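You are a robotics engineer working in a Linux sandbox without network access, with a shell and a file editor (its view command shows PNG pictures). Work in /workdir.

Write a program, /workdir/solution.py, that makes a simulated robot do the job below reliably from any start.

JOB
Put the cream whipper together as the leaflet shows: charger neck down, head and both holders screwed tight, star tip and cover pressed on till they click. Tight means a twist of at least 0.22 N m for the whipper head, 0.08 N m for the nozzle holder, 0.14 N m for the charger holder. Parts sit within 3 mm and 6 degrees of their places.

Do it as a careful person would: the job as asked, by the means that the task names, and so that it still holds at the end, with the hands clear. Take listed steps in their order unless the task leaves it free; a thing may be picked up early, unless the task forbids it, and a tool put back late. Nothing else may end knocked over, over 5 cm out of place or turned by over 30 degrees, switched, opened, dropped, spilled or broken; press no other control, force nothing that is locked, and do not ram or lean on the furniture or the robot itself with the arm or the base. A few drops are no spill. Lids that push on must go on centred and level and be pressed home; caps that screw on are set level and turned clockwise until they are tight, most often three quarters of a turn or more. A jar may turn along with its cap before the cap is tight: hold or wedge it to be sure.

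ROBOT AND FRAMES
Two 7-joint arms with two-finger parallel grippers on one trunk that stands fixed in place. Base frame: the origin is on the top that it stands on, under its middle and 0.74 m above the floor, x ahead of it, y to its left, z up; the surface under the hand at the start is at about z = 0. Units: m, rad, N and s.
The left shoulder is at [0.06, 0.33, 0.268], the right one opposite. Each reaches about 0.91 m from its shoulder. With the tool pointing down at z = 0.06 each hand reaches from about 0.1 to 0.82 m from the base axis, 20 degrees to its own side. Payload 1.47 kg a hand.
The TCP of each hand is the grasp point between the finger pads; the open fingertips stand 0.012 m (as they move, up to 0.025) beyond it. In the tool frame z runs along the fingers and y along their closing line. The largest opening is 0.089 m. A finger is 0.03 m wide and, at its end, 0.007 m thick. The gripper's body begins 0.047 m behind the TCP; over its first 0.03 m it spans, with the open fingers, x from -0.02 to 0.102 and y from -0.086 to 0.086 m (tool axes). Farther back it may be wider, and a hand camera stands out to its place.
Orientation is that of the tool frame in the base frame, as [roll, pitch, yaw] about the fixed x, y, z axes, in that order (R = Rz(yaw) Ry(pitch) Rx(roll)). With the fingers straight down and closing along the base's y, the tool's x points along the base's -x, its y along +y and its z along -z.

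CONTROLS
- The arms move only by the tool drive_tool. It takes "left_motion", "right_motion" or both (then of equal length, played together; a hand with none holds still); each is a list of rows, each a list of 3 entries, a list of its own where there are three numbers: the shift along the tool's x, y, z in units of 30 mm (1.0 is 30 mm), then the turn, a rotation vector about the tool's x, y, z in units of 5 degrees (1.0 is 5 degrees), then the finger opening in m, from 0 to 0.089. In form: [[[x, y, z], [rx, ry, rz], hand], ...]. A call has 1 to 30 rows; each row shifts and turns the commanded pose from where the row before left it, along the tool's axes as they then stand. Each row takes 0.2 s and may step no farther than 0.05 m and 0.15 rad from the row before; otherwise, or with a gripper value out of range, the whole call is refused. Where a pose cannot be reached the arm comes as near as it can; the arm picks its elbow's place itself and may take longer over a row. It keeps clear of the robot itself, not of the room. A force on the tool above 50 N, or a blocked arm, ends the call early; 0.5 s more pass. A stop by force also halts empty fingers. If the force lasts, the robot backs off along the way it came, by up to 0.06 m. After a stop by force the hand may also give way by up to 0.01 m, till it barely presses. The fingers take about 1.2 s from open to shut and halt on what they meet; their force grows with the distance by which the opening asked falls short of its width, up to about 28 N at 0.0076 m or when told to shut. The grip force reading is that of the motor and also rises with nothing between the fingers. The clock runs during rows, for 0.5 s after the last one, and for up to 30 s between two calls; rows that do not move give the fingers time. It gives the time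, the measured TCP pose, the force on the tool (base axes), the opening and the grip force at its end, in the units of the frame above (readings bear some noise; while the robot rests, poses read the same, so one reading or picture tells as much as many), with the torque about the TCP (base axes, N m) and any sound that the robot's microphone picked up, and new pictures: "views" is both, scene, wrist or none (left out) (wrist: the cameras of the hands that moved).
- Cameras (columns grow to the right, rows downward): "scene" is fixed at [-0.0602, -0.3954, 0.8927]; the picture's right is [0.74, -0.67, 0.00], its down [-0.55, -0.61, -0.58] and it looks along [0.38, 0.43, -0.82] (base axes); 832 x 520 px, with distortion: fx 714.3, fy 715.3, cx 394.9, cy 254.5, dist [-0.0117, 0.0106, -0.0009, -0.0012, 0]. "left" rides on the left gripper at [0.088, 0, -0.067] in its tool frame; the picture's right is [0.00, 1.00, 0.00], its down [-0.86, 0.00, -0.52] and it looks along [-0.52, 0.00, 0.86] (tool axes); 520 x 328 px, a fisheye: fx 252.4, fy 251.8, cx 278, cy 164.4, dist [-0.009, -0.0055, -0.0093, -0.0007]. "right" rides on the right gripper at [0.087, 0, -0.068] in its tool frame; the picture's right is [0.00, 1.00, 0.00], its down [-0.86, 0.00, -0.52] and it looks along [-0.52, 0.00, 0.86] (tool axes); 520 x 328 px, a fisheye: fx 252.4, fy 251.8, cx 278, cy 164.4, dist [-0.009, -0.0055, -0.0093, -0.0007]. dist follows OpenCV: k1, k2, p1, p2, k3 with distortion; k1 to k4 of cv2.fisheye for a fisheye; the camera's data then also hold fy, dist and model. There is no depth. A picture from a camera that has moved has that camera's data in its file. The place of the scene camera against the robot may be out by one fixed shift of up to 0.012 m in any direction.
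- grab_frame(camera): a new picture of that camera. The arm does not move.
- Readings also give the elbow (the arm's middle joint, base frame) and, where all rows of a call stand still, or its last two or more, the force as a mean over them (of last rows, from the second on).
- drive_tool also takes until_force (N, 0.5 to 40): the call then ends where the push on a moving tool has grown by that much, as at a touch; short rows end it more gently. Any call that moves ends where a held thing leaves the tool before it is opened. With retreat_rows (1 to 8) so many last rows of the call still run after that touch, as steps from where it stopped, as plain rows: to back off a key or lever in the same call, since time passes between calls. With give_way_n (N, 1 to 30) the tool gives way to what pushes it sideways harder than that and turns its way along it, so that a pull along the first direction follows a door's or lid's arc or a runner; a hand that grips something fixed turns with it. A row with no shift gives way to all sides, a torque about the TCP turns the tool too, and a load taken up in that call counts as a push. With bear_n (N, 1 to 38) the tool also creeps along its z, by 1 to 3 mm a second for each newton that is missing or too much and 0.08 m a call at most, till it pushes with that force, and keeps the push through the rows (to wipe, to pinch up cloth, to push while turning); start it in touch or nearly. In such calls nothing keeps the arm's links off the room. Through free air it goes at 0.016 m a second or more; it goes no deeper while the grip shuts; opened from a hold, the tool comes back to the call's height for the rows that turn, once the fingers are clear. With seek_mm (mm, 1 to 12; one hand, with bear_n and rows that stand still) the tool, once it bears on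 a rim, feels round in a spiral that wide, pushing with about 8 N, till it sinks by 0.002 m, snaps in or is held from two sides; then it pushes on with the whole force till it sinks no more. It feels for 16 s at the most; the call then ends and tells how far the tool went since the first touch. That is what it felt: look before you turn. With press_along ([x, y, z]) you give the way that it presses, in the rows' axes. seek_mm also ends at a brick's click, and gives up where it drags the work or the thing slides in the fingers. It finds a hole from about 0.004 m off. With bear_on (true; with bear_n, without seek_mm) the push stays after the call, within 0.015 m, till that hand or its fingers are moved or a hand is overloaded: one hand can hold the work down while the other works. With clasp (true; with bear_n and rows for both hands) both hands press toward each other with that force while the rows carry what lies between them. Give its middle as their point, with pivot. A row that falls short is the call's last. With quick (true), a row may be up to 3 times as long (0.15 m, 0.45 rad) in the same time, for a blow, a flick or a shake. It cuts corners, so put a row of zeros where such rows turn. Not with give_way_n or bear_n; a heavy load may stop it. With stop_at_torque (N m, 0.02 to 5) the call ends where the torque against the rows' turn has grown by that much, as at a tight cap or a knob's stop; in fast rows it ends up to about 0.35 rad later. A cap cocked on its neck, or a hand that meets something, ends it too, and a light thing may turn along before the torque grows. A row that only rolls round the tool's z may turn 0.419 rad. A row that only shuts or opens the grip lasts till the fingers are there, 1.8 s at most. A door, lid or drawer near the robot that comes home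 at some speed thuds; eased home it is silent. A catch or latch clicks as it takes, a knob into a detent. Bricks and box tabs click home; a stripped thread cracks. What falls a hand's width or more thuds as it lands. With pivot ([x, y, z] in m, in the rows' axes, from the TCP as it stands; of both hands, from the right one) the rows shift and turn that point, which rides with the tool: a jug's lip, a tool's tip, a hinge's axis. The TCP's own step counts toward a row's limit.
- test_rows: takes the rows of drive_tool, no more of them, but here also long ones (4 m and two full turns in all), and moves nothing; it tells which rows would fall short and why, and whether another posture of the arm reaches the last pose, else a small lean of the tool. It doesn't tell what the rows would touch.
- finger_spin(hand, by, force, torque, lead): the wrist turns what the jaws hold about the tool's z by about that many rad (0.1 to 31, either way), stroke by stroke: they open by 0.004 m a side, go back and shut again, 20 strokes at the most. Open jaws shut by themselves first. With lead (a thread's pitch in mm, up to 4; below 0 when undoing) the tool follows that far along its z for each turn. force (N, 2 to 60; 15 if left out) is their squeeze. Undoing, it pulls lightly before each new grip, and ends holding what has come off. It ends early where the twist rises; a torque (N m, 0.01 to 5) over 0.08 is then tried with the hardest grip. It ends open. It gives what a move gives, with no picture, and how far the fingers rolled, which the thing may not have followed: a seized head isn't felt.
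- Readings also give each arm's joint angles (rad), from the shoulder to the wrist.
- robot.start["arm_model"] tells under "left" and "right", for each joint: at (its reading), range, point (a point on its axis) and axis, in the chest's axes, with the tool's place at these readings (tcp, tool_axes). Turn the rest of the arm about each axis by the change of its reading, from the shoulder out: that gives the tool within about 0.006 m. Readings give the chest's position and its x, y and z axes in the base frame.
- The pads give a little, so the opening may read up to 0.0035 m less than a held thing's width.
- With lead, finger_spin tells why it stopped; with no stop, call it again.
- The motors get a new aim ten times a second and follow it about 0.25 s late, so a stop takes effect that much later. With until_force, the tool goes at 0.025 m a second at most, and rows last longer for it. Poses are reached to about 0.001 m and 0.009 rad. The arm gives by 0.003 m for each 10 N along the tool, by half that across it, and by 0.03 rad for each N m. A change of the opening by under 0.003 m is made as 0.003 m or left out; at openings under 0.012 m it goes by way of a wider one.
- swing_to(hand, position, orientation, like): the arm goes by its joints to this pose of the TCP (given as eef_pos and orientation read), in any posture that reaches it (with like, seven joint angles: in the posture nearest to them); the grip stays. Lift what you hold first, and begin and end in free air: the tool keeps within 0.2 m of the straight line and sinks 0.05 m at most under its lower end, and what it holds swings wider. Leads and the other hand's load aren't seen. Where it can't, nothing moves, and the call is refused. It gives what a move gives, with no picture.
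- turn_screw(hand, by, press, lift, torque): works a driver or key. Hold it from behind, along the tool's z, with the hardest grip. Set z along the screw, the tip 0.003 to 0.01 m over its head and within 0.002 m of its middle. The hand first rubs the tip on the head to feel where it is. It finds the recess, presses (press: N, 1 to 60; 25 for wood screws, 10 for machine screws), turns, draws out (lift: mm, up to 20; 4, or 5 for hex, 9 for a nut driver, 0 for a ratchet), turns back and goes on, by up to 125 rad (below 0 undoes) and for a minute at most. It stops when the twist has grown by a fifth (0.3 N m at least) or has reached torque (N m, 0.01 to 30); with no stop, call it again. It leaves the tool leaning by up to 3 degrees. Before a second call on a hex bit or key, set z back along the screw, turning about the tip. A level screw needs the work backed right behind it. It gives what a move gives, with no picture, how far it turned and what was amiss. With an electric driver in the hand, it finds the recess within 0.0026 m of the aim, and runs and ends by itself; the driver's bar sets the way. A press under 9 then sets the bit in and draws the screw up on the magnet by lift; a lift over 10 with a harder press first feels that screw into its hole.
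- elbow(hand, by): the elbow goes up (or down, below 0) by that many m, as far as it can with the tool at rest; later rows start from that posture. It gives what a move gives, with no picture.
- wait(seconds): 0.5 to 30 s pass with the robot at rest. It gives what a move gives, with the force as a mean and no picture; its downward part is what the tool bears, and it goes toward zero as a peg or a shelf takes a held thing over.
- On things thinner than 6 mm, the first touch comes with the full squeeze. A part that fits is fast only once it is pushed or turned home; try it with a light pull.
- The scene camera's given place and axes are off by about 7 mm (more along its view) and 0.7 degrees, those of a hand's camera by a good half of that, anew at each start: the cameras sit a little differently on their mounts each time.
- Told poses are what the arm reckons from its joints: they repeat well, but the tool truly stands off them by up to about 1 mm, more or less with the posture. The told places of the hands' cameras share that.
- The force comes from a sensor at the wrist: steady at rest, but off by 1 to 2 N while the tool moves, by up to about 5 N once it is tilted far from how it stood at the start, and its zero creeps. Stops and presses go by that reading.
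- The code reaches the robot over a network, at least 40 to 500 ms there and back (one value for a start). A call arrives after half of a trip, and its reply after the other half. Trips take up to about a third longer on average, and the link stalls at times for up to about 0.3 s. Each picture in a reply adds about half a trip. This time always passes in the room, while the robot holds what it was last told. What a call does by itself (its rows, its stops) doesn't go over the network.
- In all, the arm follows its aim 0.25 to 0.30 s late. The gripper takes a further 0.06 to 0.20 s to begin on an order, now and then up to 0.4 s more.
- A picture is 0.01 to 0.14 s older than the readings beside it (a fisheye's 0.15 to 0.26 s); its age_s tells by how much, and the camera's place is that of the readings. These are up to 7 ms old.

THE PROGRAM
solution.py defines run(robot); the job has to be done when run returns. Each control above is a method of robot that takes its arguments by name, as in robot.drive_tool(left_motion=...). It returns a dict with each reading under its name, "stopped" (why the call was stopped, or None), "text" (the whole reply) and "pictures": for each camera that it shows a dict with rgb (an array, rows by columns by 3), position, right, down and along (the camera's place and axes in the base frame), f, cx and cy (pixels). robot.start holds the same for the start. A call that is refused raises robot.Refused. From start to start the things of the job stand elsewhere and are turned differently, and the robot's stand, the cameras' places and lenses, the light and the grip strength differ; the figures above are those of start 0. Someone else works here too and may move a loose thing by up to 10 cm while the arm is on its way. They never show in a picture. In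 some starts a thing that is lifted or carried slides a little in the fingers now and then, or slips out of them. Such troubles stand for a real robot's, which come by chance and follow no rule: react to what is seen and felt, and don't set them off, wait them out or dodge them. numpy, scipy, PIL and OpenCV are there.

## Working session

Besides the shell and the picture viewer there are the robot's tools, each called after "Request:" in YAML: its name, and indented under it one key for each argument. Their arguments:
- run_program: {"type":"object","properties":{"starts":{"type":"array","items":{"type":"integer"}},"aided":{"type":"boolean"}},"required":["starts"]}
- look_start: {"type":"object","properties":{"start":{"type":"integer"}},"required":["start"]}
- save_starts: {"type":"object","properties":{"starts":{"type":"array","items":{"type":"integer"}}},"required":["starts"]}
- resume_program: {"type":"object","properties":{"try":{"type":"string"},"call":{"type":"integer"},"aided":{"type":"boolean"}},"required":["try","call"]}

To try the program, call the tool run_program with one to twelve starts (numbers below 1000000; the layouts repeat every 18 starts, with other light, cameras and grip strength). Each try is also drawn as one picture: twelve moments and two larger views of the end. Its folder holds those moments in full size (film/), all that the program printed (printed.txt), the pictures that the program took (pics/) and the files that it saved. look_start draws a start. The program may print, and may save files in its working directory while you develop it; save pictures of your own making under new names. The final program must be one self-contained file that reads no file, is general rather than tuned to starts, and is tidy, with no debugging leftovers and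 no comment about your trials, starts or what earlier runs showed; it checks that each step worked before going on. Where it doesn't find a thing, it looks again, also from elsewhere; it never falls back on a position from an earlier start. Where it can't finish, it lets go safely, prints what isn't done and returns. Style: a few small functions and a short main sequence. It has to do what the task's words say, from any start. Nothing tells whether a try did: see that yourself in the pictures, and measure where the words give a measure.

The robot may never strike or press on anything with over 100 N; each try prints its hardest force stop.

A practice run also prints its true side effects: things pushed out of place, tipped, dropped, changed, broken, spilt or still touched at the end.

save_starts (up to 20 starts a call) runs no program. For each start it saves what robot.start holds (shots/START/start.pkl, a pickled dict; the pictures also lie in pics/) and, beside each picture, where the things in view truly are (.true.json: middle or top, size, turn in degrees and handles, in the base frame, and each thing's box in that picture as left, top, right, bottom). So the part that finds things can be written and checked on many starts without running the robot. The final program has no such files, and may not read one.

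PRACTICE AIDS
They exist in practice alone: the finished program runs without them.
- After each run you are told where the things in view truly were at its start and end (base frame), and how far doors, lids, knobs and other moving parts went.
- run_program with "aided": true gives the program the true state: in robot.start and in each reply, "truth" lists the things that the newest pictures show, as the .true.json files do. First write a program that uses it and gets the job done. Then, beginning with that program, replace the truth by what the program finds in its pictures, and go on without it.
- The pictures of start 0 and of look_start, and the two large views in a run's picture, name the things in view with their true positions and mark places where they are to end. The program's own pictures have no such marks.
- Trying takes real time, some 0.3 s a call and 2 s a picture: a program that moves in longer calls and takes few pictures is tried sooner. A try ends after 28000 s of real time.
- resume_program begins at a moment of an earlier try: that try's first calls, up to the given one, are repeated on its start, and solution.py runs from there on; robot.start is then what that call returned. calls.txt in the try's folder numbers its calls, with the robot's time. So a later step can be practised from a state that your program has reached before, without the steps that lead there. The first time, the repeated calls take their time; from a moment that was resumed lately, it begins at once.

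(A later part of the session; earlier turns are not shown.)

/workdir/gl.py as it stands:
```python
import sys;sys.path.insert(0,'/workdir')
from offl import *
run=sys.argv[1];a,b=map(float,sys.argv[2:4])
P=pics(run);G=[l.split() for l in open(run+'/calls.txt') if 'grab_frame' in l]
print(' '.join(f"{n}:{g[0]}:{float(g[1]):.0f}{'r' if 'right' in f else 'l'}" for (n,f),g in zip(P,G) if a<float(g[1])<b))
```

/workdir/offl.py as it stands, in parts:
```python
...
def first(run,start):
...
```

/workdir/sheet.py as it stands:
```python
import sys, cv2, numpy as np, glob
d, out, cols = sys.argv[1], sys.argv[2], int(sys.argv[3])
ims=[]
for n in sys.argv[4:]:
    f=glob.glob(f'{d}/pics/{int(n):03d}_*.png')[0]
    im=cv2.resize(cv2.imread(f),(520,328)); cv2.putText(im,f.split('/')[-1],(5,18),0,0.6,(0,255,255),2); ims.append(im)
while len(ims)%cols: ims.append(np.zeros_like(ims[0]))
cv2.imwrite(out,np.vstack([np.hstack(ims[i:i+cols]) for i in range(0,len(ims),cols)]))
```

Request:
run_program:
  starts: [3019,3022,3025,3026,3027,3028,3029,3030,3031,3032,3033,3034]
  aided: false

```text
start 3019: the program ran to its end; ended at 1578 s after 993 calls; force stops 0; side effects: none; picture: runs/094_start3019/film.png
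truly, at the start (base frame, m): whipper bottle middle [0.268, -0.051, 0.059], turned -93.0 degrees; grip sleeve middle [0.379, 0.149, 0.032], turned -99.0 degrees; measuring tube middle [0.172, 0.259, 0.034], turned -125.0 degrees; gasket middle [0.349, 0.239, 0.022], turned 87.0 degrees; valve piston middle [0.351, -0.297, 0.028], turned 75.0 degrees; cream charger middle [0.388, -0.229, 0.042], turned -50.0 degrees; whipper head middle [0.438, 0.279, 0.035], turned -177.0 degrees; nozzle holder middle [0.396, -0.294, 0.021], turned 112.0 degrees; charger holder middle [0.232, -0.254, 0.024], turned 169.0 degrees; star tip middle [0.157, -0.253, 0.008], turned -162.0 degrees; tip cover middle [0.263, -0.177, 0.019], turned -2.0 degrees; drying board middle [0.313, -0.214, 0.019], turned -84.0 degrees; leaflet middle [0.578, -0.029, 0.133], turned -90.0 degrees; drying board middle [0.291, 0.191, 0.012], turned -93.0 degrees
truly, at the end (base frame, m): whipper bottle middle [0.269, -0.05, 0.059], turned -94.0 degrees; grip sleeve middle [0.268, -0.05, 0.034], turned -129.0 degrees; whipper head middle [0.267, -0.06, 0.135], turned 172.0 degrees; nozzle holder middle [0.286, -0.053, 0.173], turned -62.0 degrees; charger holder middle [0.254, -0.048, 0.182], turned 6.0 degrees; star tip middle [0.286, -0.052, 0.202], turned 84.0 degrees; tip cover middle [0.286, -0.052, 0.211], turned 1.0 degrees
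The whipper is put together.

start 3022: the program ran to its end; ended at 2562 s after 1461 calls; force stops 0; side effects: none; picture: runs/094_start3022/film.png
truly, at the start (base frame, m): whipper bottle middle [0.226, -0.05, 0.059], turned -88.0 degrees; grip sleeve middle [0.16, 0.119, 0.032], turned 140.0 degrees; measuring tube middle [0.157, 0.268, 0.034], turned -74.0 degrees; gasket middle [0.328, 0.205, 0.022], turned 84.0 degrees; valve piston middle [0.372, -0.182, 0.028], turned -98.0 degrees; cream charger middle [0.4, -0.314, 0.042], turned -39.0 degrees; whipper head middle [0.374, 0.084, 0.038], turned -20.0 degrees; nozzle holder middle [0.244, -0.196, 0.021], turned -14.0 degrees; charger holder middle [0.281, -0.082, 0.015], turned 98.0 degrees; star tip middle [0.321, -0.265, 0.017], turned 81.0 degrees; tip cover middle [0.403, -0.214, 0.019], turned -71.0 degrees; leaflet middle [0.53, -0.02, 0.133], turned -90.0 degrees; drying board middle [0.271, -0.225, 0.019], turned -86.0 degrees; drying board middle [0.268, 0.161, 0.012], turned -96.0 degrees
truly, at the end (base frame, m): whipper bottle middle [0.217, -0.044, 0.059], turned -91.0 degrees; grip sleeve middle [0.218, -0.044, 0.034], turned 135.0 degrees; whipper head middle [0.218, -0.054, 0.135], turned -177.0 degrees; nozzle holder middle [0.235, -0.043, 0.173], turned 23.0 degrees; charger holder middle [0.203, -0.045, 0.182], turned -106.0 degrees; star tip middle [0.234, -0.043, 0.202], turned -101.0 degrees; tip cover middle [0.234, -0.043, 0.211], turned -175.0 degrees
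Trouble with the head: the head does not sit right.
Trouble with the nozzle holder: the nozzle holder is not to be found.
The whipper is put together.

start 3025: the program ran to its end; ended at 1496 s after 911 calls; force stops 0; side effects: none; picture: runs/094_start3025/film.png
truly, at the start (base frame, m): whipper bottle middle [0.321, 0.056, 0.059], turned -78.0 degrees; grip sleeve middle [0.474, 0.204, 0.032], turned -178.0 degrees; measuring tube middle [0.224, 0.198, 0.034], turned 117.0 degrees; gasket middle [0.42, 0.294, 0.022], turned 85.0 degrees; valve piston middle [0.235, -0.183, 0.028], turned -86.0 degrees; cream charger middle [0.234, -0.277, 0.033], turned 122.0 degrees; whipper head middle [0.376, 0.217, 0.038], turned 98.0 degrees; nozzle holder middle [0.474, -0.107, 0.021], turned 138.0 degrees; charger holder middle [0.301, -0.212, 0.024], turned -170.0 degrees; star tip middle [0.403, -0.074, 0.017], turned -108.0 degrees; tip cover middle [0.465, -0.249, 0.019], turned -97.0 degrees; drying board middle [0.347, -0.159, 0.019], turned -89.0 degrees; drying board middle [0.361, 0.248, 0.012], turned -95.0 degrees; leaflet middle [0.63, 0.03, 0.133], turned -90.0 degrees
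truly, at the end (base frame, m): whipper bottle middle [0.321, 0.056, 0.059], turned -78.0 degrees; grip sleeve middle [0.322, 0.056, 0.034], turned 142.0 degrees; whipper head middle [0.315, 0.048, 0.135], turned 141.0 degrees; nozzle holder middle [0.335, 0.045, 0.173], turned -52.0 degrees; charger holder middle [0.31, 0.065, 0.182], turned 15.0 degrees; star tip middle [0.335, 0.045, 0.202], turned -142.0 degrees; tip cover middle [0.335, 0.045, 0.211], turned -19.0 degrees
Trouble with the piston: the piston does not sit right.
The whipper is put together.

start 3026: the program ran to its end; ended at 1516 s after 973 calls; force stops 0; side effects: none; picture: runs/094_start3026/film.png
truly, at the start (base frame, m): whipper bottle middle [0.335, 0.017, 0.059], turned -76.0 degrees; grip sleeve middle [0.311, 0.251, 0.032], turned 163.0 degrees; measuring tube middle [0.184, 0.082, 0.019], turned 127.0 degrees; gasket middle [0.407, 0.236, 0.022], turned 96.0 degrees; valve piston middle [0.292, -0.27, 0.028], turned -35.0 degrees; cream charger middle [0.345, -0.213, 0.042], turned -139.0 degrees; whipper head middle [0.396, 0.129, 0.038], turned -128.0 degrees; nozzle holder middle [0.474, -0.146, 0.021], turned -140.0 degrees; charger holder middle [0.395, -0.283, 0.024], turned 131.0 degrees; star tip middle [0.428, -0.203, 0.017], turned 163.0 degrees; tip cover middle [0.294, -0.169, 0.019], turned 96.0 degrees; drying board middle [0.355, -0.215, 0.019], turned -103.0 degrees; drying board middle [0.357, 0.181, 0.012], turned -84.0 degrees; leaflet middle [0.63, -0.02, 0.133], turned -90.0 degrees
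truly, at the end (base frame, m): whipper bottle middle [0.334, 0.015, 0.059], turned -76.0 degrees; grip sleeve middle [0.334, 0.014, 0.034], turned 148.0 degrees; whipper head middle [0.328, 0.007, 0.135], turned 142.0 degrees; nozzle holder middle [0.348, 0.004, 0.173], turned -12.0 degrees; charger holder middle [0.323, 0.024, 0.182], turned -47.0 degrees; star tip middle [0.348, 0.004, 0.202], turned -144.0 degrees; tip cover middle [0.348, 0.004, 0.211], turned -35.0 degrees
The whipper is put together.

start 3027: the program ran to its end; ended at 3222 s after 1947 calls; force stops 0; side effects: none; picture: runs/094_start3027/film.png
truly, at the start (base frame, m): whipper bottle middle [0.225, -0.106, 0.059], turned -76.0 degrees; grip sleeve middle [0.163, 0.103, 0.032], turned -2.0 degrees; measuring tube middle [0.237, 0.288, 0.019], turned -9.0 degrees; gasket middle [0.32, 0.18, 0.022], turned 90.0 degrees; valve piston middle [0.232, -0.356, 0.028], turned -177.0 degrees; cream charger middle [0.388, -0.264, 0.042], turned 178.0 degrees; whipper head middle [0.292, 0.023, 0.037], turned 8.0 degrees; nozzle holder middle [0.363, -0.359, 0.021], turned 122.0 degrees; charger holder middle [0.311, -0.316, 0.024], turned -122.0 degrees; star tip middle [0.258, -0.281, 0.017], turned 51.0 degrees; tip cover middle [0.361, -0.181, 0.019], turned 124.0 degrees; leaflet middle [0.529, -0.073, 0.133], turned -91.0 degrees; drying board middle [0.27, -0.27, 0.019], turned -92.0 degrees; drying board middle [0.265, 0.13, 0.012], turned -90.0 degrees
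truly, at the end (base frame, m): whipper bottle middle [0.224, -0.107, 0.059], turned -77.0 degrees; grip sleeve middle [0.225, -0.107, 0.034], turned 149.0 degrees; measuring tube middle [0.225, -0.107, 0.108], turned 71.0 degrees; gasket middle [0.226, -0.107, 0.123], turned 95.0 degrees; valve piston middle [0.232, -0.356, 0.028], turned -177.0 degrees; cream charger middle [0.388, -0.264, 0.042], turned 178.0 degrees; whipper head middle [0.322, -0.047, 0.033], turned 76.0 degrees; nozzle holder middle [0.363, -0.359, 0.021], turned 122.0 degrees; charger holder middle [0.311, -0.316, 0.024], turned -122.0 degrees; star tip middle [0.258, -0.281, 0.017], turned 51.0 degrees; tip cover middle [0.361, -0.181, 0.019], turned 124.0 degrees; drying board middle [0.27, -0.27, 0.019], turned -92.0 degrees
Trouble with the head: the head slipped out of the fingers.
Trouble with the head: the head is not to be found.
Trouble with the head: the head is not to be found.
Trouble with the head: the head is not to be found.
Trouble with the head: the head is not to be found.
Trouble with the head: the head is not to be found.
Trouble with the head: the head is not to be found.
Trouble with the head: the head is not to be found.
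Stopped, since the head could not be fitted. Still to be fitted: head, piston, nozzle holder, charger, charger holder, star tip, cover.

start 3028: the program ran to its end; ended at 1782 s after 1094 calls; force stops 0; side effects: none; picture: runs/094_start3028/film.png
truly, at the start (base frame, m): whipper bottle middle [0.213, 0.053, 0.059], turned -79.0 degrees; grip sleeve middle [0.222, 0.181, 0.032], turned 75.0 degrees; measuring tube middle [0.078, 0.223, 0.019], turned -84.0 degrees; gasket middle [0.32, 0.28, 0.022], turned 90.0 degrees; valve piston middle [0.405, -0.065, 0.019], turned 164.0 degrees; cream charger middle [0.249, -0.217, 0.042], turned -22.0 degrees; whipper head middle [0.318, 0.11, 0.033], turned -168.0 degrees; nozzle holder middle [0.352, -0.229, 0.021], turned -170.0 degrees; charger holder middle [0.323, -0.132, 0.024], turned 63.0 degrees; star tip middle [0.236, -0.12, 0.017], turned -24.0 degrees; tip cover middle [0.131, -0.108, 0.019], turned -95.0 degrees; leaflet middle [0.525, -0.003, 0.133], turned -90.0 degrees; drying board middle [0.262, -0.135, 0.019], turned -90.0 degrees; drying board middle [0.265, 0.23, 0.012], turned -90.0 degrees
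truly, at the end (base frame, m): whipper bottle middle [0.211, 0.054, 0.059], turned -81.0 degrees; grip sleeve middle [0.211, 0.053, 0.029], turned 68.0 degrees; whipper head middle [0.209, 0.043, 0.135], turned 170.0 degrees; nozzle holder middle [0.228, 0.051, 0.173], turned 29.0 degrees; charger holder middle [0.197, 0.056, 0.182], turned 1.0 degrees; star tip middle [0.228, 0.051, 0.202], turned -126.0 degrees; tip cover middle [0.228, 0.051, 0.211], turned 148.0 degrees
Trouble with the measuring tube: the hand did not get to the measuring tube.
Trouble with the gasket: the gasket has not gone home.
Stopped, since the sleeve does not sit right. Still to be fitted: nothing else.

start 3029: the program ran to its end; ended at 952 s after 637 calls; force stops 0; side effects: none; picture: runs/094_start3029/film.png
truly, at the start (base frame, m): whipper bottle middle [0.266, -0.05, 0.059], turned -65.0 degrees; grip sleeve middle [0.168, 0.101, 0.028], turned 5.0 degrees; measuring tube middle [0.501, 0.26, 0.019], turned -67.0 degrees; gasket middle [0.37, 0.23, 0.022], turned 90.0 degrees; valve piston middle [0.457, -0.178, 0.019], turned 95.0 degrees; cream charger middle [0.411, -0.198, 0.042], turned -22.0 degrees; whipper head middle [0.271, 0.238, 0.038], turned 177.0 degrees; nozzle holder middle [0.195, -0.293, 0.021], turned -23.0 degrees; charger holder middle [0.264, -0.278, 0.024], turned -113.0 degrees; star tip middle [0.228, -0.159, 0.017], turned -147.0 degrees; tip cover middle [0.177, -0.221, 0.019], turned 49.0 degrees; leaflet middle [0.58, -0.02, 0.133], turned -90.0 degrees; drying board middle [0.315, 0.18, 0.012], turned -90.0 degrees; drying board middle [0.297, -0.221, 0.019], turned -89.0 degrees
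truly, at the end (base frame, m): whipper bottle middle [0.266, -0.05, 0.059], turned -65.0 degrees; grip sleeve middle [0.266, -0.05, 0.034], turned 4.0 degrees; measuring tube middle [0.265, -0.05, 0.108], turned -155.0 degrees; gasket middle [0.264, -0.051, 0.129], turned 61.0 degrees; valve piston middle [0.457, -0.178, 0.019], turned 95.0 degrees; cream charger middle [0.411, -0.198, 0.042], turned -22.0 degrees; whipper head middle [0.271, 0.238, 0.038], turned 177.0 degrees; nozzle holder middle [0.195, -0.293, 0.021], turned -23.0 degrees; charger holder middle [0.264, -0.278, 0.024], turned -113.0 degrees; star tip middle [0.228, -0.159, 0.017], turned -147.0 degrees; tip cover middle [0.177, -0.221, 0.019], turned 49.0 degrees
Trouble with the gasket: the gasket has not gone home.
Trouble with the gasket: the gasket has not gone home.
Trouble with the gasket: the gasket has not gone home.
Trouble with the gasket: the gasket has not gone home.
Trouble with the gasket: the gasket has not gone home.
Trouble with the gasket: the gasket has not gone home.
Trouble with the gasket: the gasket has not gone home.
Trouble with the gasket: the gasket has not gone home.
Stopped, since the gasket could not be fitted. Still to be fitted: gasket, head, piston, nozzle holder, charger, charger holder, star tip, cover.

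start 3030: the program ran to its end; ended at 1906 s after 1160 calls; force stops 0; side effects: none; picture: runs/094_start3030/film.png
truly, at the start (base frame, m): whipper bottle middle [0.322, 0.07, 0.059], turned -91.0 degrees; grip sleeve middle [0.292, 0.208, 0.032], turned -88.0 degrees; measuring tube middle [0.342, 0.344, 0.034], turned 76.0 degrees; gasket middle [0.416, 0.334, 0.022], turned 91.0 degrees; valve piston middle [0.489, -0.036, 0.028], turned 22.0 degrees; cream charger middle [0.337, -0.044, 0.042], turned 1.0 degrees; whipper head middle [0.391, 0.23, 0.038], turned 22.0 degrees; nozzle holder middle [0.473, -0.102, 0.021], turned -2.0 degrees; charger holder middle [0.433, -0.213, 0.024], turned 153.0 degrees; star tip middle [0.3, -0.12, 0.017], turned -11.0 degrees; tip cover middle [0.318, -0.214, 0.019], turned 119.0 degrees; drying board middle [0.362, 0.282, 0.012], turned -89.0 degrees; leaflet middle [0.627, 0.059, 0.133], turned -91.0 degrees; drying board middle [0.365, -0.12, 0.019], turned -90.0 degrees
truly, at the end (base frame, m): whipper bottle middle [0.32, 0.075, 0.059], turned -92.0 degrees; grip sleeve middle [0.32, 0.076, 0.034], turned -80.0 degrees; whipper head middle [0.313, 0.068, 0.135], turned 138.0 degrees; nozzle holder middle [0.332, 0.064, 0.173], turned -80.0 degrees; charger holder middle [0.309, 0.085, 0.182], turned -11.0 degrees; star tip middle [0.332, 0.064, 0.202], turned -160.0 degrees; tip cover middle [0.332, 0.064, 0.211], turned -46.0 degrees; drying board middle [0.362, 0.282, 0.012], turned -89.0 degrees
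Trouble with the gasket: the gasket slipped out of the fingers.
Trouble with the gasket: the gasket slipped out of the fingers.
Trouble with the nozzle holder: the nozzle holder does not sit right.
The whipper is put together.

start 3031: the program ran to its end; ended at 2013 s after 997 calls; force stops 0; side effects: none; picture: runs/094_start3031/film.png
truly, at the start (base frame, m): whipper bottle middle [0.33, 0.006, 0.059], turned -104.0 degrees; grip sleeve middle [0.246, 0.154, 0.03], turned 93.0 degrees; measuring tube middle [0.251, 0.297, 0.034], turned 58.0 degrees; gasket middle [0.436, 0.28, 0.022], turned 90.0 degrees; valve piston middle [0.319, -0.249, 0.028], turned 71.0 degrees; cream charger middle [0.387, -0.165, 0.042], turned -147.0 degrees; whipper head middle [0.356, 0.255, 0.038], turned 21.0 degrees; nozzle holder middle [0.318, -0.302, 0.011], turned 33.0 degrees; charger holder middle [0.344, -0.093, 0.024], turned -51.0 degrees; star tip middle [0.398, -0.049, 0.008], turned -97.0 degrees; tip cover middle [0.257, -0.154, 0.019], turned 39.0 degrees; drying board middle [0.372, -0.17, 0.019], turned -90.0 degrees; drying board middle [0.381, 0.23, 0.012], turned -90.0 degrees; leaflet middle [0.63, 0.03, 0.133], turned -90.0 degrees
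truly, at the end (base frame, m): whipper bottle middle [0.33, 0.011, 0.059], turned -108.0 degrees; grip sleeve middle [0.33, 0.011, 0.034], turned 57.0 degrees; whipper head middle [0.338, 0.017, 0.135], turned -56.0 degrees; nozzle holder middle [0.32, 0.025, 0.173], turned -128.0 degrees; charger holder middle [0.338, -0.001, 0.182], turned -29.0 degrees; star tip middle [0.32, 0.025, 0.202], turned 78.0 degrees; tip cover middle [0.32, 0.025, 0.211], turned 82.0 degrees
Trouble with the star tip: the right arm finds no free way.
The whipper is put together.

start 3032: the program ran to its end; ended at 1674 s after 991 calls; force stops 0; side effects: none; picture: runs/094_start3032/film.png
truly, at the start (base frame, m): whipper bottle middle [0.263, 0.025, 0.059], turned -72.0 degrees; grip sleeve middle [0.284, 0.149, 0.032], turned 95.0 degrees; measuring tube middle [0.125, 0.15, 0.019], turned 61.0 degrees; gasket middle [0.37, 0.28, 0.022], turned 90.0 degrees; valve piston middle [0.361, -0.141, 0.028], turned 73.0 degrees; cream charger middle [0.454, -0.252, 0.033], turned -139.0 degrees; whipper head middle [0.421, 0.178, 0.038], turned 77.0 degrees; nozzle holder middle [0.419, -0.125, 0.02], turned -109.0 degrees; charger holder middle [0.206, -0.005, 0.015], turned -96.0 degrees; star tip middle [0.313, -0.269, 0.011], turned -137.0 degrees; tip cover middle [0.332, -0.057, 0.019], turned 176.0 degrees; drying board middle [0.289, -0.155, 0.019], turned -85.0 degrees; drying board middle [0.315, 0.23, 0.012], turned -90.0 degrees; leaflet middle [0.58, 0.03, 0.133], turned -90.0 degrees
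truly, at the end (base frame, m): whipper bottle middle [0.261, 0.026, 0.059], turned -75.0 degrees; grip sleeve middle [0.261, 0.026, 0.034], turned 77.0 degrees; whipper head middle [0.256, 0.016, 0.135], turned 154.0 degrees; nozzle holder middle [0.276, 0.018, 0.173], turned -17.0 degrees; charger holder middle [0.248, 0.032, 0.182], turned -116.0 degrees; star tip middle [0.276, 0.018, 0.202], turned -135.0 degrees; tip cover middle [0.276, 0.018, 0.211], turned -5.0 degrees
The whipper is put together.

start 3033: the program ran to its end; ended at 1751 s after 1030 calls; force stops 0; side effects: none; picture: runs/094_start3033/film.png
truly, at the start (base frame, m): whipper bottle middle [0.21, 0.058, 0.059], turned -86.0 degrees; grip sleeve middle [0.115, 0.195, 0.028], turned -114.0 degrees; measuring tube middle [0.281, 0.435, 0.019], turned -1.0 degrees; gasket middle [0.32, 0.33, 0.022], turned 90.0 degrees; valve piston middle [0.207, -0.226, 0.028], turned 20.0 degrees; cream charger middle [0.372, -0.038, 0.042], turned 76.0 degrees; whipper head middle [0.359, 0.221, 0.038], turned -70.0 degrees; nozzle holder middle [0.464, -0.162, 0.011], turned -165.0 degrees; charger holder middle [0.155, -0.124, 0.024], turned -154.0 degrees; star tip middle [0.203, -0.109, 0.017], turned -18.0 degrees; tip cover middle [0.128, -0.187, 0.019], turned -32.0 degrees; leaflet middle [0.53, 0.086, 0.133], turned -90.0 degrees; drying board middle [0.265, 0.28, 0.012], turned -90.0 degrees; drying board middle [0.258, -0.126, 0.019], turned -87.0 degrees
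truly, at the end (base frame, m): whipper bottle middle [0.212, 0.063, 0.059], turned -89.0 degrees; grip sleeve middle [0.212, 0.063, 0.034], turned -151.0 degrees; whipper head middle [0.21, 0.053, 0.135], turned 169.0 degrees; nozzle holder middle [0.229, 0.06, 0.173], turned -106.0 degrees; charger holder middle [0.197, 0.066, 0.182], turned -21.0 degrees; tip cover middle [0.229, 0.06, 0.211], turned 30.0 degrees; drying board middle [0.265, 0.28, 0.012], turned -90.0 degrees
Trouble with the cover: the cover does not sit right.
The whipper is put together.

start 3034: the program ran to its end; ended at 1461 s after 893 calls; force stops 0; side effects: none; picture: runs/094_start3034/film.png
truly, at the start (base frame, m): whipper bottle middle [0.323, -0.015, 0.059], turned -78.0 degrees; grip sleeve middle [0.226, 0.088, 0.028], turned -59.0 degrees; measuring tube middle [0.357, 0.328, 0.019], turned 167.0 degrees; gasket middle [0.42, 0.23, 0.022], turned 90.0 degrees; valve piston middle [0.351, -0.194, 0.028], turned -98.0 degrees; cream charger middle [0.407, -0.204, 0.042], turned 134.0 degrees; whipper head middle [0.25, 0.22, 0.038], turned -108.0 degrees; nozzle holder middle [0.492, -0.176, 0.021], turned 171.0 degrees; charger holder middle [0.38, -0.31, 0.024], turned -30.0 degrees; star tip middle [0.404, -0.247, 0.017], turned -78.0 degrees; tip cover middle [0.533, -0.288, 0.01], turned 57.0 degrees; drying board middle [0.365, 0.18, 0.012], turned -90.0 degrees; leaflet middle [0.627, -0.028, 0.133], turned -89.0 degrees; drying board middle [0.364, -0.215, 0.019], turned -86.0 degrees
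truly, at the end (base frame, m): whipper bottle middle [0.323, -0.015, 0.059], turned -77.0 degrees; grip sleeve middle [0.323, -0.015, 0.034], turned -83.0 degrees; whipper head middle [0.319, -0.025, 0.135], turned 159.0 degrees; nozzle holder middle [0.339, -0.021, 0.173], turned 167.0 degrees; charger holder middle [0.309, -0.01, 0.182], turned -12.0 degrees; star tip middle [0.339, -0.022, 0.202], turned -78.0 degrees; tip cover middle [0.339, -0.022, 0.211], turned 28.0 degrees
The whipper is put together.
```

```bash
cd /workdir; cmp whip.py solution.py; (cat > t60.py <<'E'
import sys;sys.path.insert(0,'/workdir')
from offl import *
st=int(sys.argv[1]);first(f'runs/094_start{st}',st)
E
ls shots | tail -3); for s in 3027 3028 3029; do echo == $s; python gl.py runs/094_start$s 0 1000 | fold -w 3000 | head -c 2600; echo; done
```

```text
7
8
9
== 3027
8:6:11l 11:9:14l 15:12:18l 18:15:20l 22:18:24l 25:21:28l 29:24:32l 32:27:34l 41:34:46r 45:37:49r 48:40:53r 52:43:56r 56:46:60r 59:49:63r 63:52:67r 66:55:70r 70:58:104r 74:61:108r 79:65:115r 88:72:129l 91:75:134l 96:79:141l 106:87:159r 122:100:187r 124:102:188l 127:105:191r 129:107:193l 135:112:203r 137:114:205l 144:120:214l 147:123:219l 151:126:223l 162:136:247r 179:151:272r 181:153:273l 184:156:276r 186:158:277l 192:163:289r 194:165:290l 204:174:305l 207:177:309l 211:181:317l 221:190:332r 243:210:363l 246:213:367l 250:217:374l 256:222:382l 270:235:403l 272:237:404r 275:240:408l 277:242:409r 283:248:417l 285:250:418r 298:262:444r 323:286:468r 327:289:472r 331:293:478r 338:300:493l 343:304:500l 346:307:504l 351:312:512l 363:323:535l 365:325:536r 376:335:554r 379:338:558r 383:342:564r 392:350:607l 395:353:610l 398:356:614l 401:359:619l 404:362:623l 409:366:628l 412:369:631l 419:376:643r 422:379:647r 425:382:649r 428:385:653r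 431:388:656r 435:391:661r 438:394:664r 446:402:692l 450:405:696l 453:408:699l 456:411:704l 459:414:708l 462:417:712l 465:420:715l 471:426:726r 474:429:730r 478:432:734r 481:435:736r 484:438:740r 487:441:745r 490:444:748r 493:447:751r 501:454:773l 504:457:777l 507:460:780l 511:464:786l 514:467:789l 518:471:794l 521:474:797l 527:480:808r 530:483:810r 534:486:814r 537:489:817r 540:492:822r 543:495:826r 546:498:828r 549:501:831r 555:507:852l 558:510:855l 562:513:859l 565:516:862l 569:520:867l 572:523:871l 575:526:874l 578:529:877l 584:535:888r 587:538:890r 590:541:894r 593:544:898r 596:547:902r 600:550:905r 603:553:908r 606:556:911r 612:562:934r 615:565:938r 619:569:944r 626:575:976l 629:578:980l 632:581:984l 635:584:988l 638:587:992l 641:590:996l 644:593:1000l

== 3028
6:5:6l 9:8:9l 13:11:13l 16:14:15l 20:17:20l 23:20:23l 27:23:26l 30:26:29l 39:33:41r 42:36:43r 46:39:47r 50:42:50r 54:45:54r 57:48:58r 61:51:61r 64:54:64r 73:61:105l 77:64:109l 80:67:113l 85:71:120l 89:74:124l 94:78:131l 105:87:149r 118:98:169r 120:100:170l 123:103:173r 126:105:174l 132:110:185r 134:112:186l 143:120:198l 146:123:201l 149:126:204l 156:132:220l 170:144:245l 173:147:249l 177:151:254l 181:154:261l 184:157:264l 187:160:267l 200:171:315r 244:202:381l 248:206:387l 253:210:393l 262:219:411r 276:232:435r 279:234:437l 282:237:440r 284:239:441l 289:244:452r 291:246:453l 298:252:462l 301:255:466l 304:258:470l 315:268:487r 339:291:523l 342:294:527l 346:298:534l 354:305:545l 368:319:566l 370:321:567r 374:324:571l 376:326:572r 382:332:579l 384:334:581r 394:344:600l 418:367:622l 421:370:626l 425:374:631l 432:380:643l 435:383:646l 439:387:652l 447:394:672l 470:417:692l 473:420:696l 477:424:701l 481:427:705l 485:431:712l 488:434:715l 493:439:722l 507:452:743l 509:454:744r 512:457:748l 514:459:749r 519:464:759l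 521:466:760r 532:477:780l 541:485:792r 592:534:899l 595:537:903l 599:541:909l 607:548:925r 610:551:930r 614:555:935r 621:562:948r 633:573:966r 635:575:967l 638:578:971r 640:580:973l 643:583:976r 645:585:977l 650:590:986r 652:592:988l

== 3029
6:5:6l 9:8:9l 13:11:12l 16:14:15l 20:17:19l 23:20:23l 27:23:26l 30:26:29l 39:33:41r 43:36:44r 46:39:48r 50:42:52r 54:45:56r 57:48:60r 61:51:63r 64:54:66r 68:57:99r 72:60:103r 75:63:107r 83:69:118l 86:72:122l 91:76:129l 103:85:150r 116:96:169r 118:98:170l 121:101:174r 123:103:175l 127:106:178r 129:108:179l 135:113:190r 137:115:191l 144:121:202l 150:126:209l 157:132:219l 163:137:232l 180:152:258l 182:154:259r 185:157:262l 187:159:263r 190:162:266l 192:164:268r 198:169:279l 200:171:280r 210:180:293l 213:183:298l 216:186:302l 222:191:309l 236:204:328l 239:207:332l 242:210:336l 248:215:344l 262:228:365l 264:230:367r 267:233:371l 269:235:373r 276:241:380l 278:243:381r 290:254:401r 310:274:421r 314:277:424r 318:281:430r 324:287:443r 328:290:446r 332:294:452r 340:301:472r 364:325:496r 368:328:500r 372:332:506r 378:338:519r 382:341:523r 386:345:529r 393:352:549r 417:375:572r 420:378:575r 425:382:581r 431:388:594r 434:391:598r 438:395:605r 446:402:624r 471:426:647r 474:429:651r 478:433:657r 484:439:670r 487:442:673r 491:446:679r 499:453:697r 523:477:720r 526:480:724r 531:484:730r 537:490:742r 540:493:746r 544:497:752r 552:504:770r 575:527:792r 578:530:795r 582:534:801r 589:540:814r 592:543:818r 596:547:823r 603:554:842r 628:578:864r 631:581:868r 635:585:874r 641:591:886r 644:594:890r 649:598:896r 656:605:914r 679:628:936r 682:631:939r 687:635:945r
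```

Request:
save_starts:
  starts: [3027,3028,3029]

```text
shots/3027: start.pkl, pics/000_scene.true.json, pics/000_right.true.json, pics/000_left.true.json
shots/3028: start.pkl, pics/000_scene.true.json, pics/000_right.true.json, pics/000_left.true.json
shots/3029: start.pkl, pics/000_scene.true.json, pics/000_right.true.json, pics/000_left.true.json
```

```bash
cd /workdir; (python t60.py 3027 > o1.txt 2>&1 &) ; python sheet.py runs/094_start3029 v/a.png 4 262 264 267 269 276 278 310 314 318 364 368 372; python sheet.py runs/094_start3028 v/b.png 4 132 134 177 181 184 187 244 289 291 339 384 418; python sheet.py runs/094_start3027 v/c.png 4 363 365 376 379 383 392 419 422 425 428 435 438
```

```text
(no output)
```

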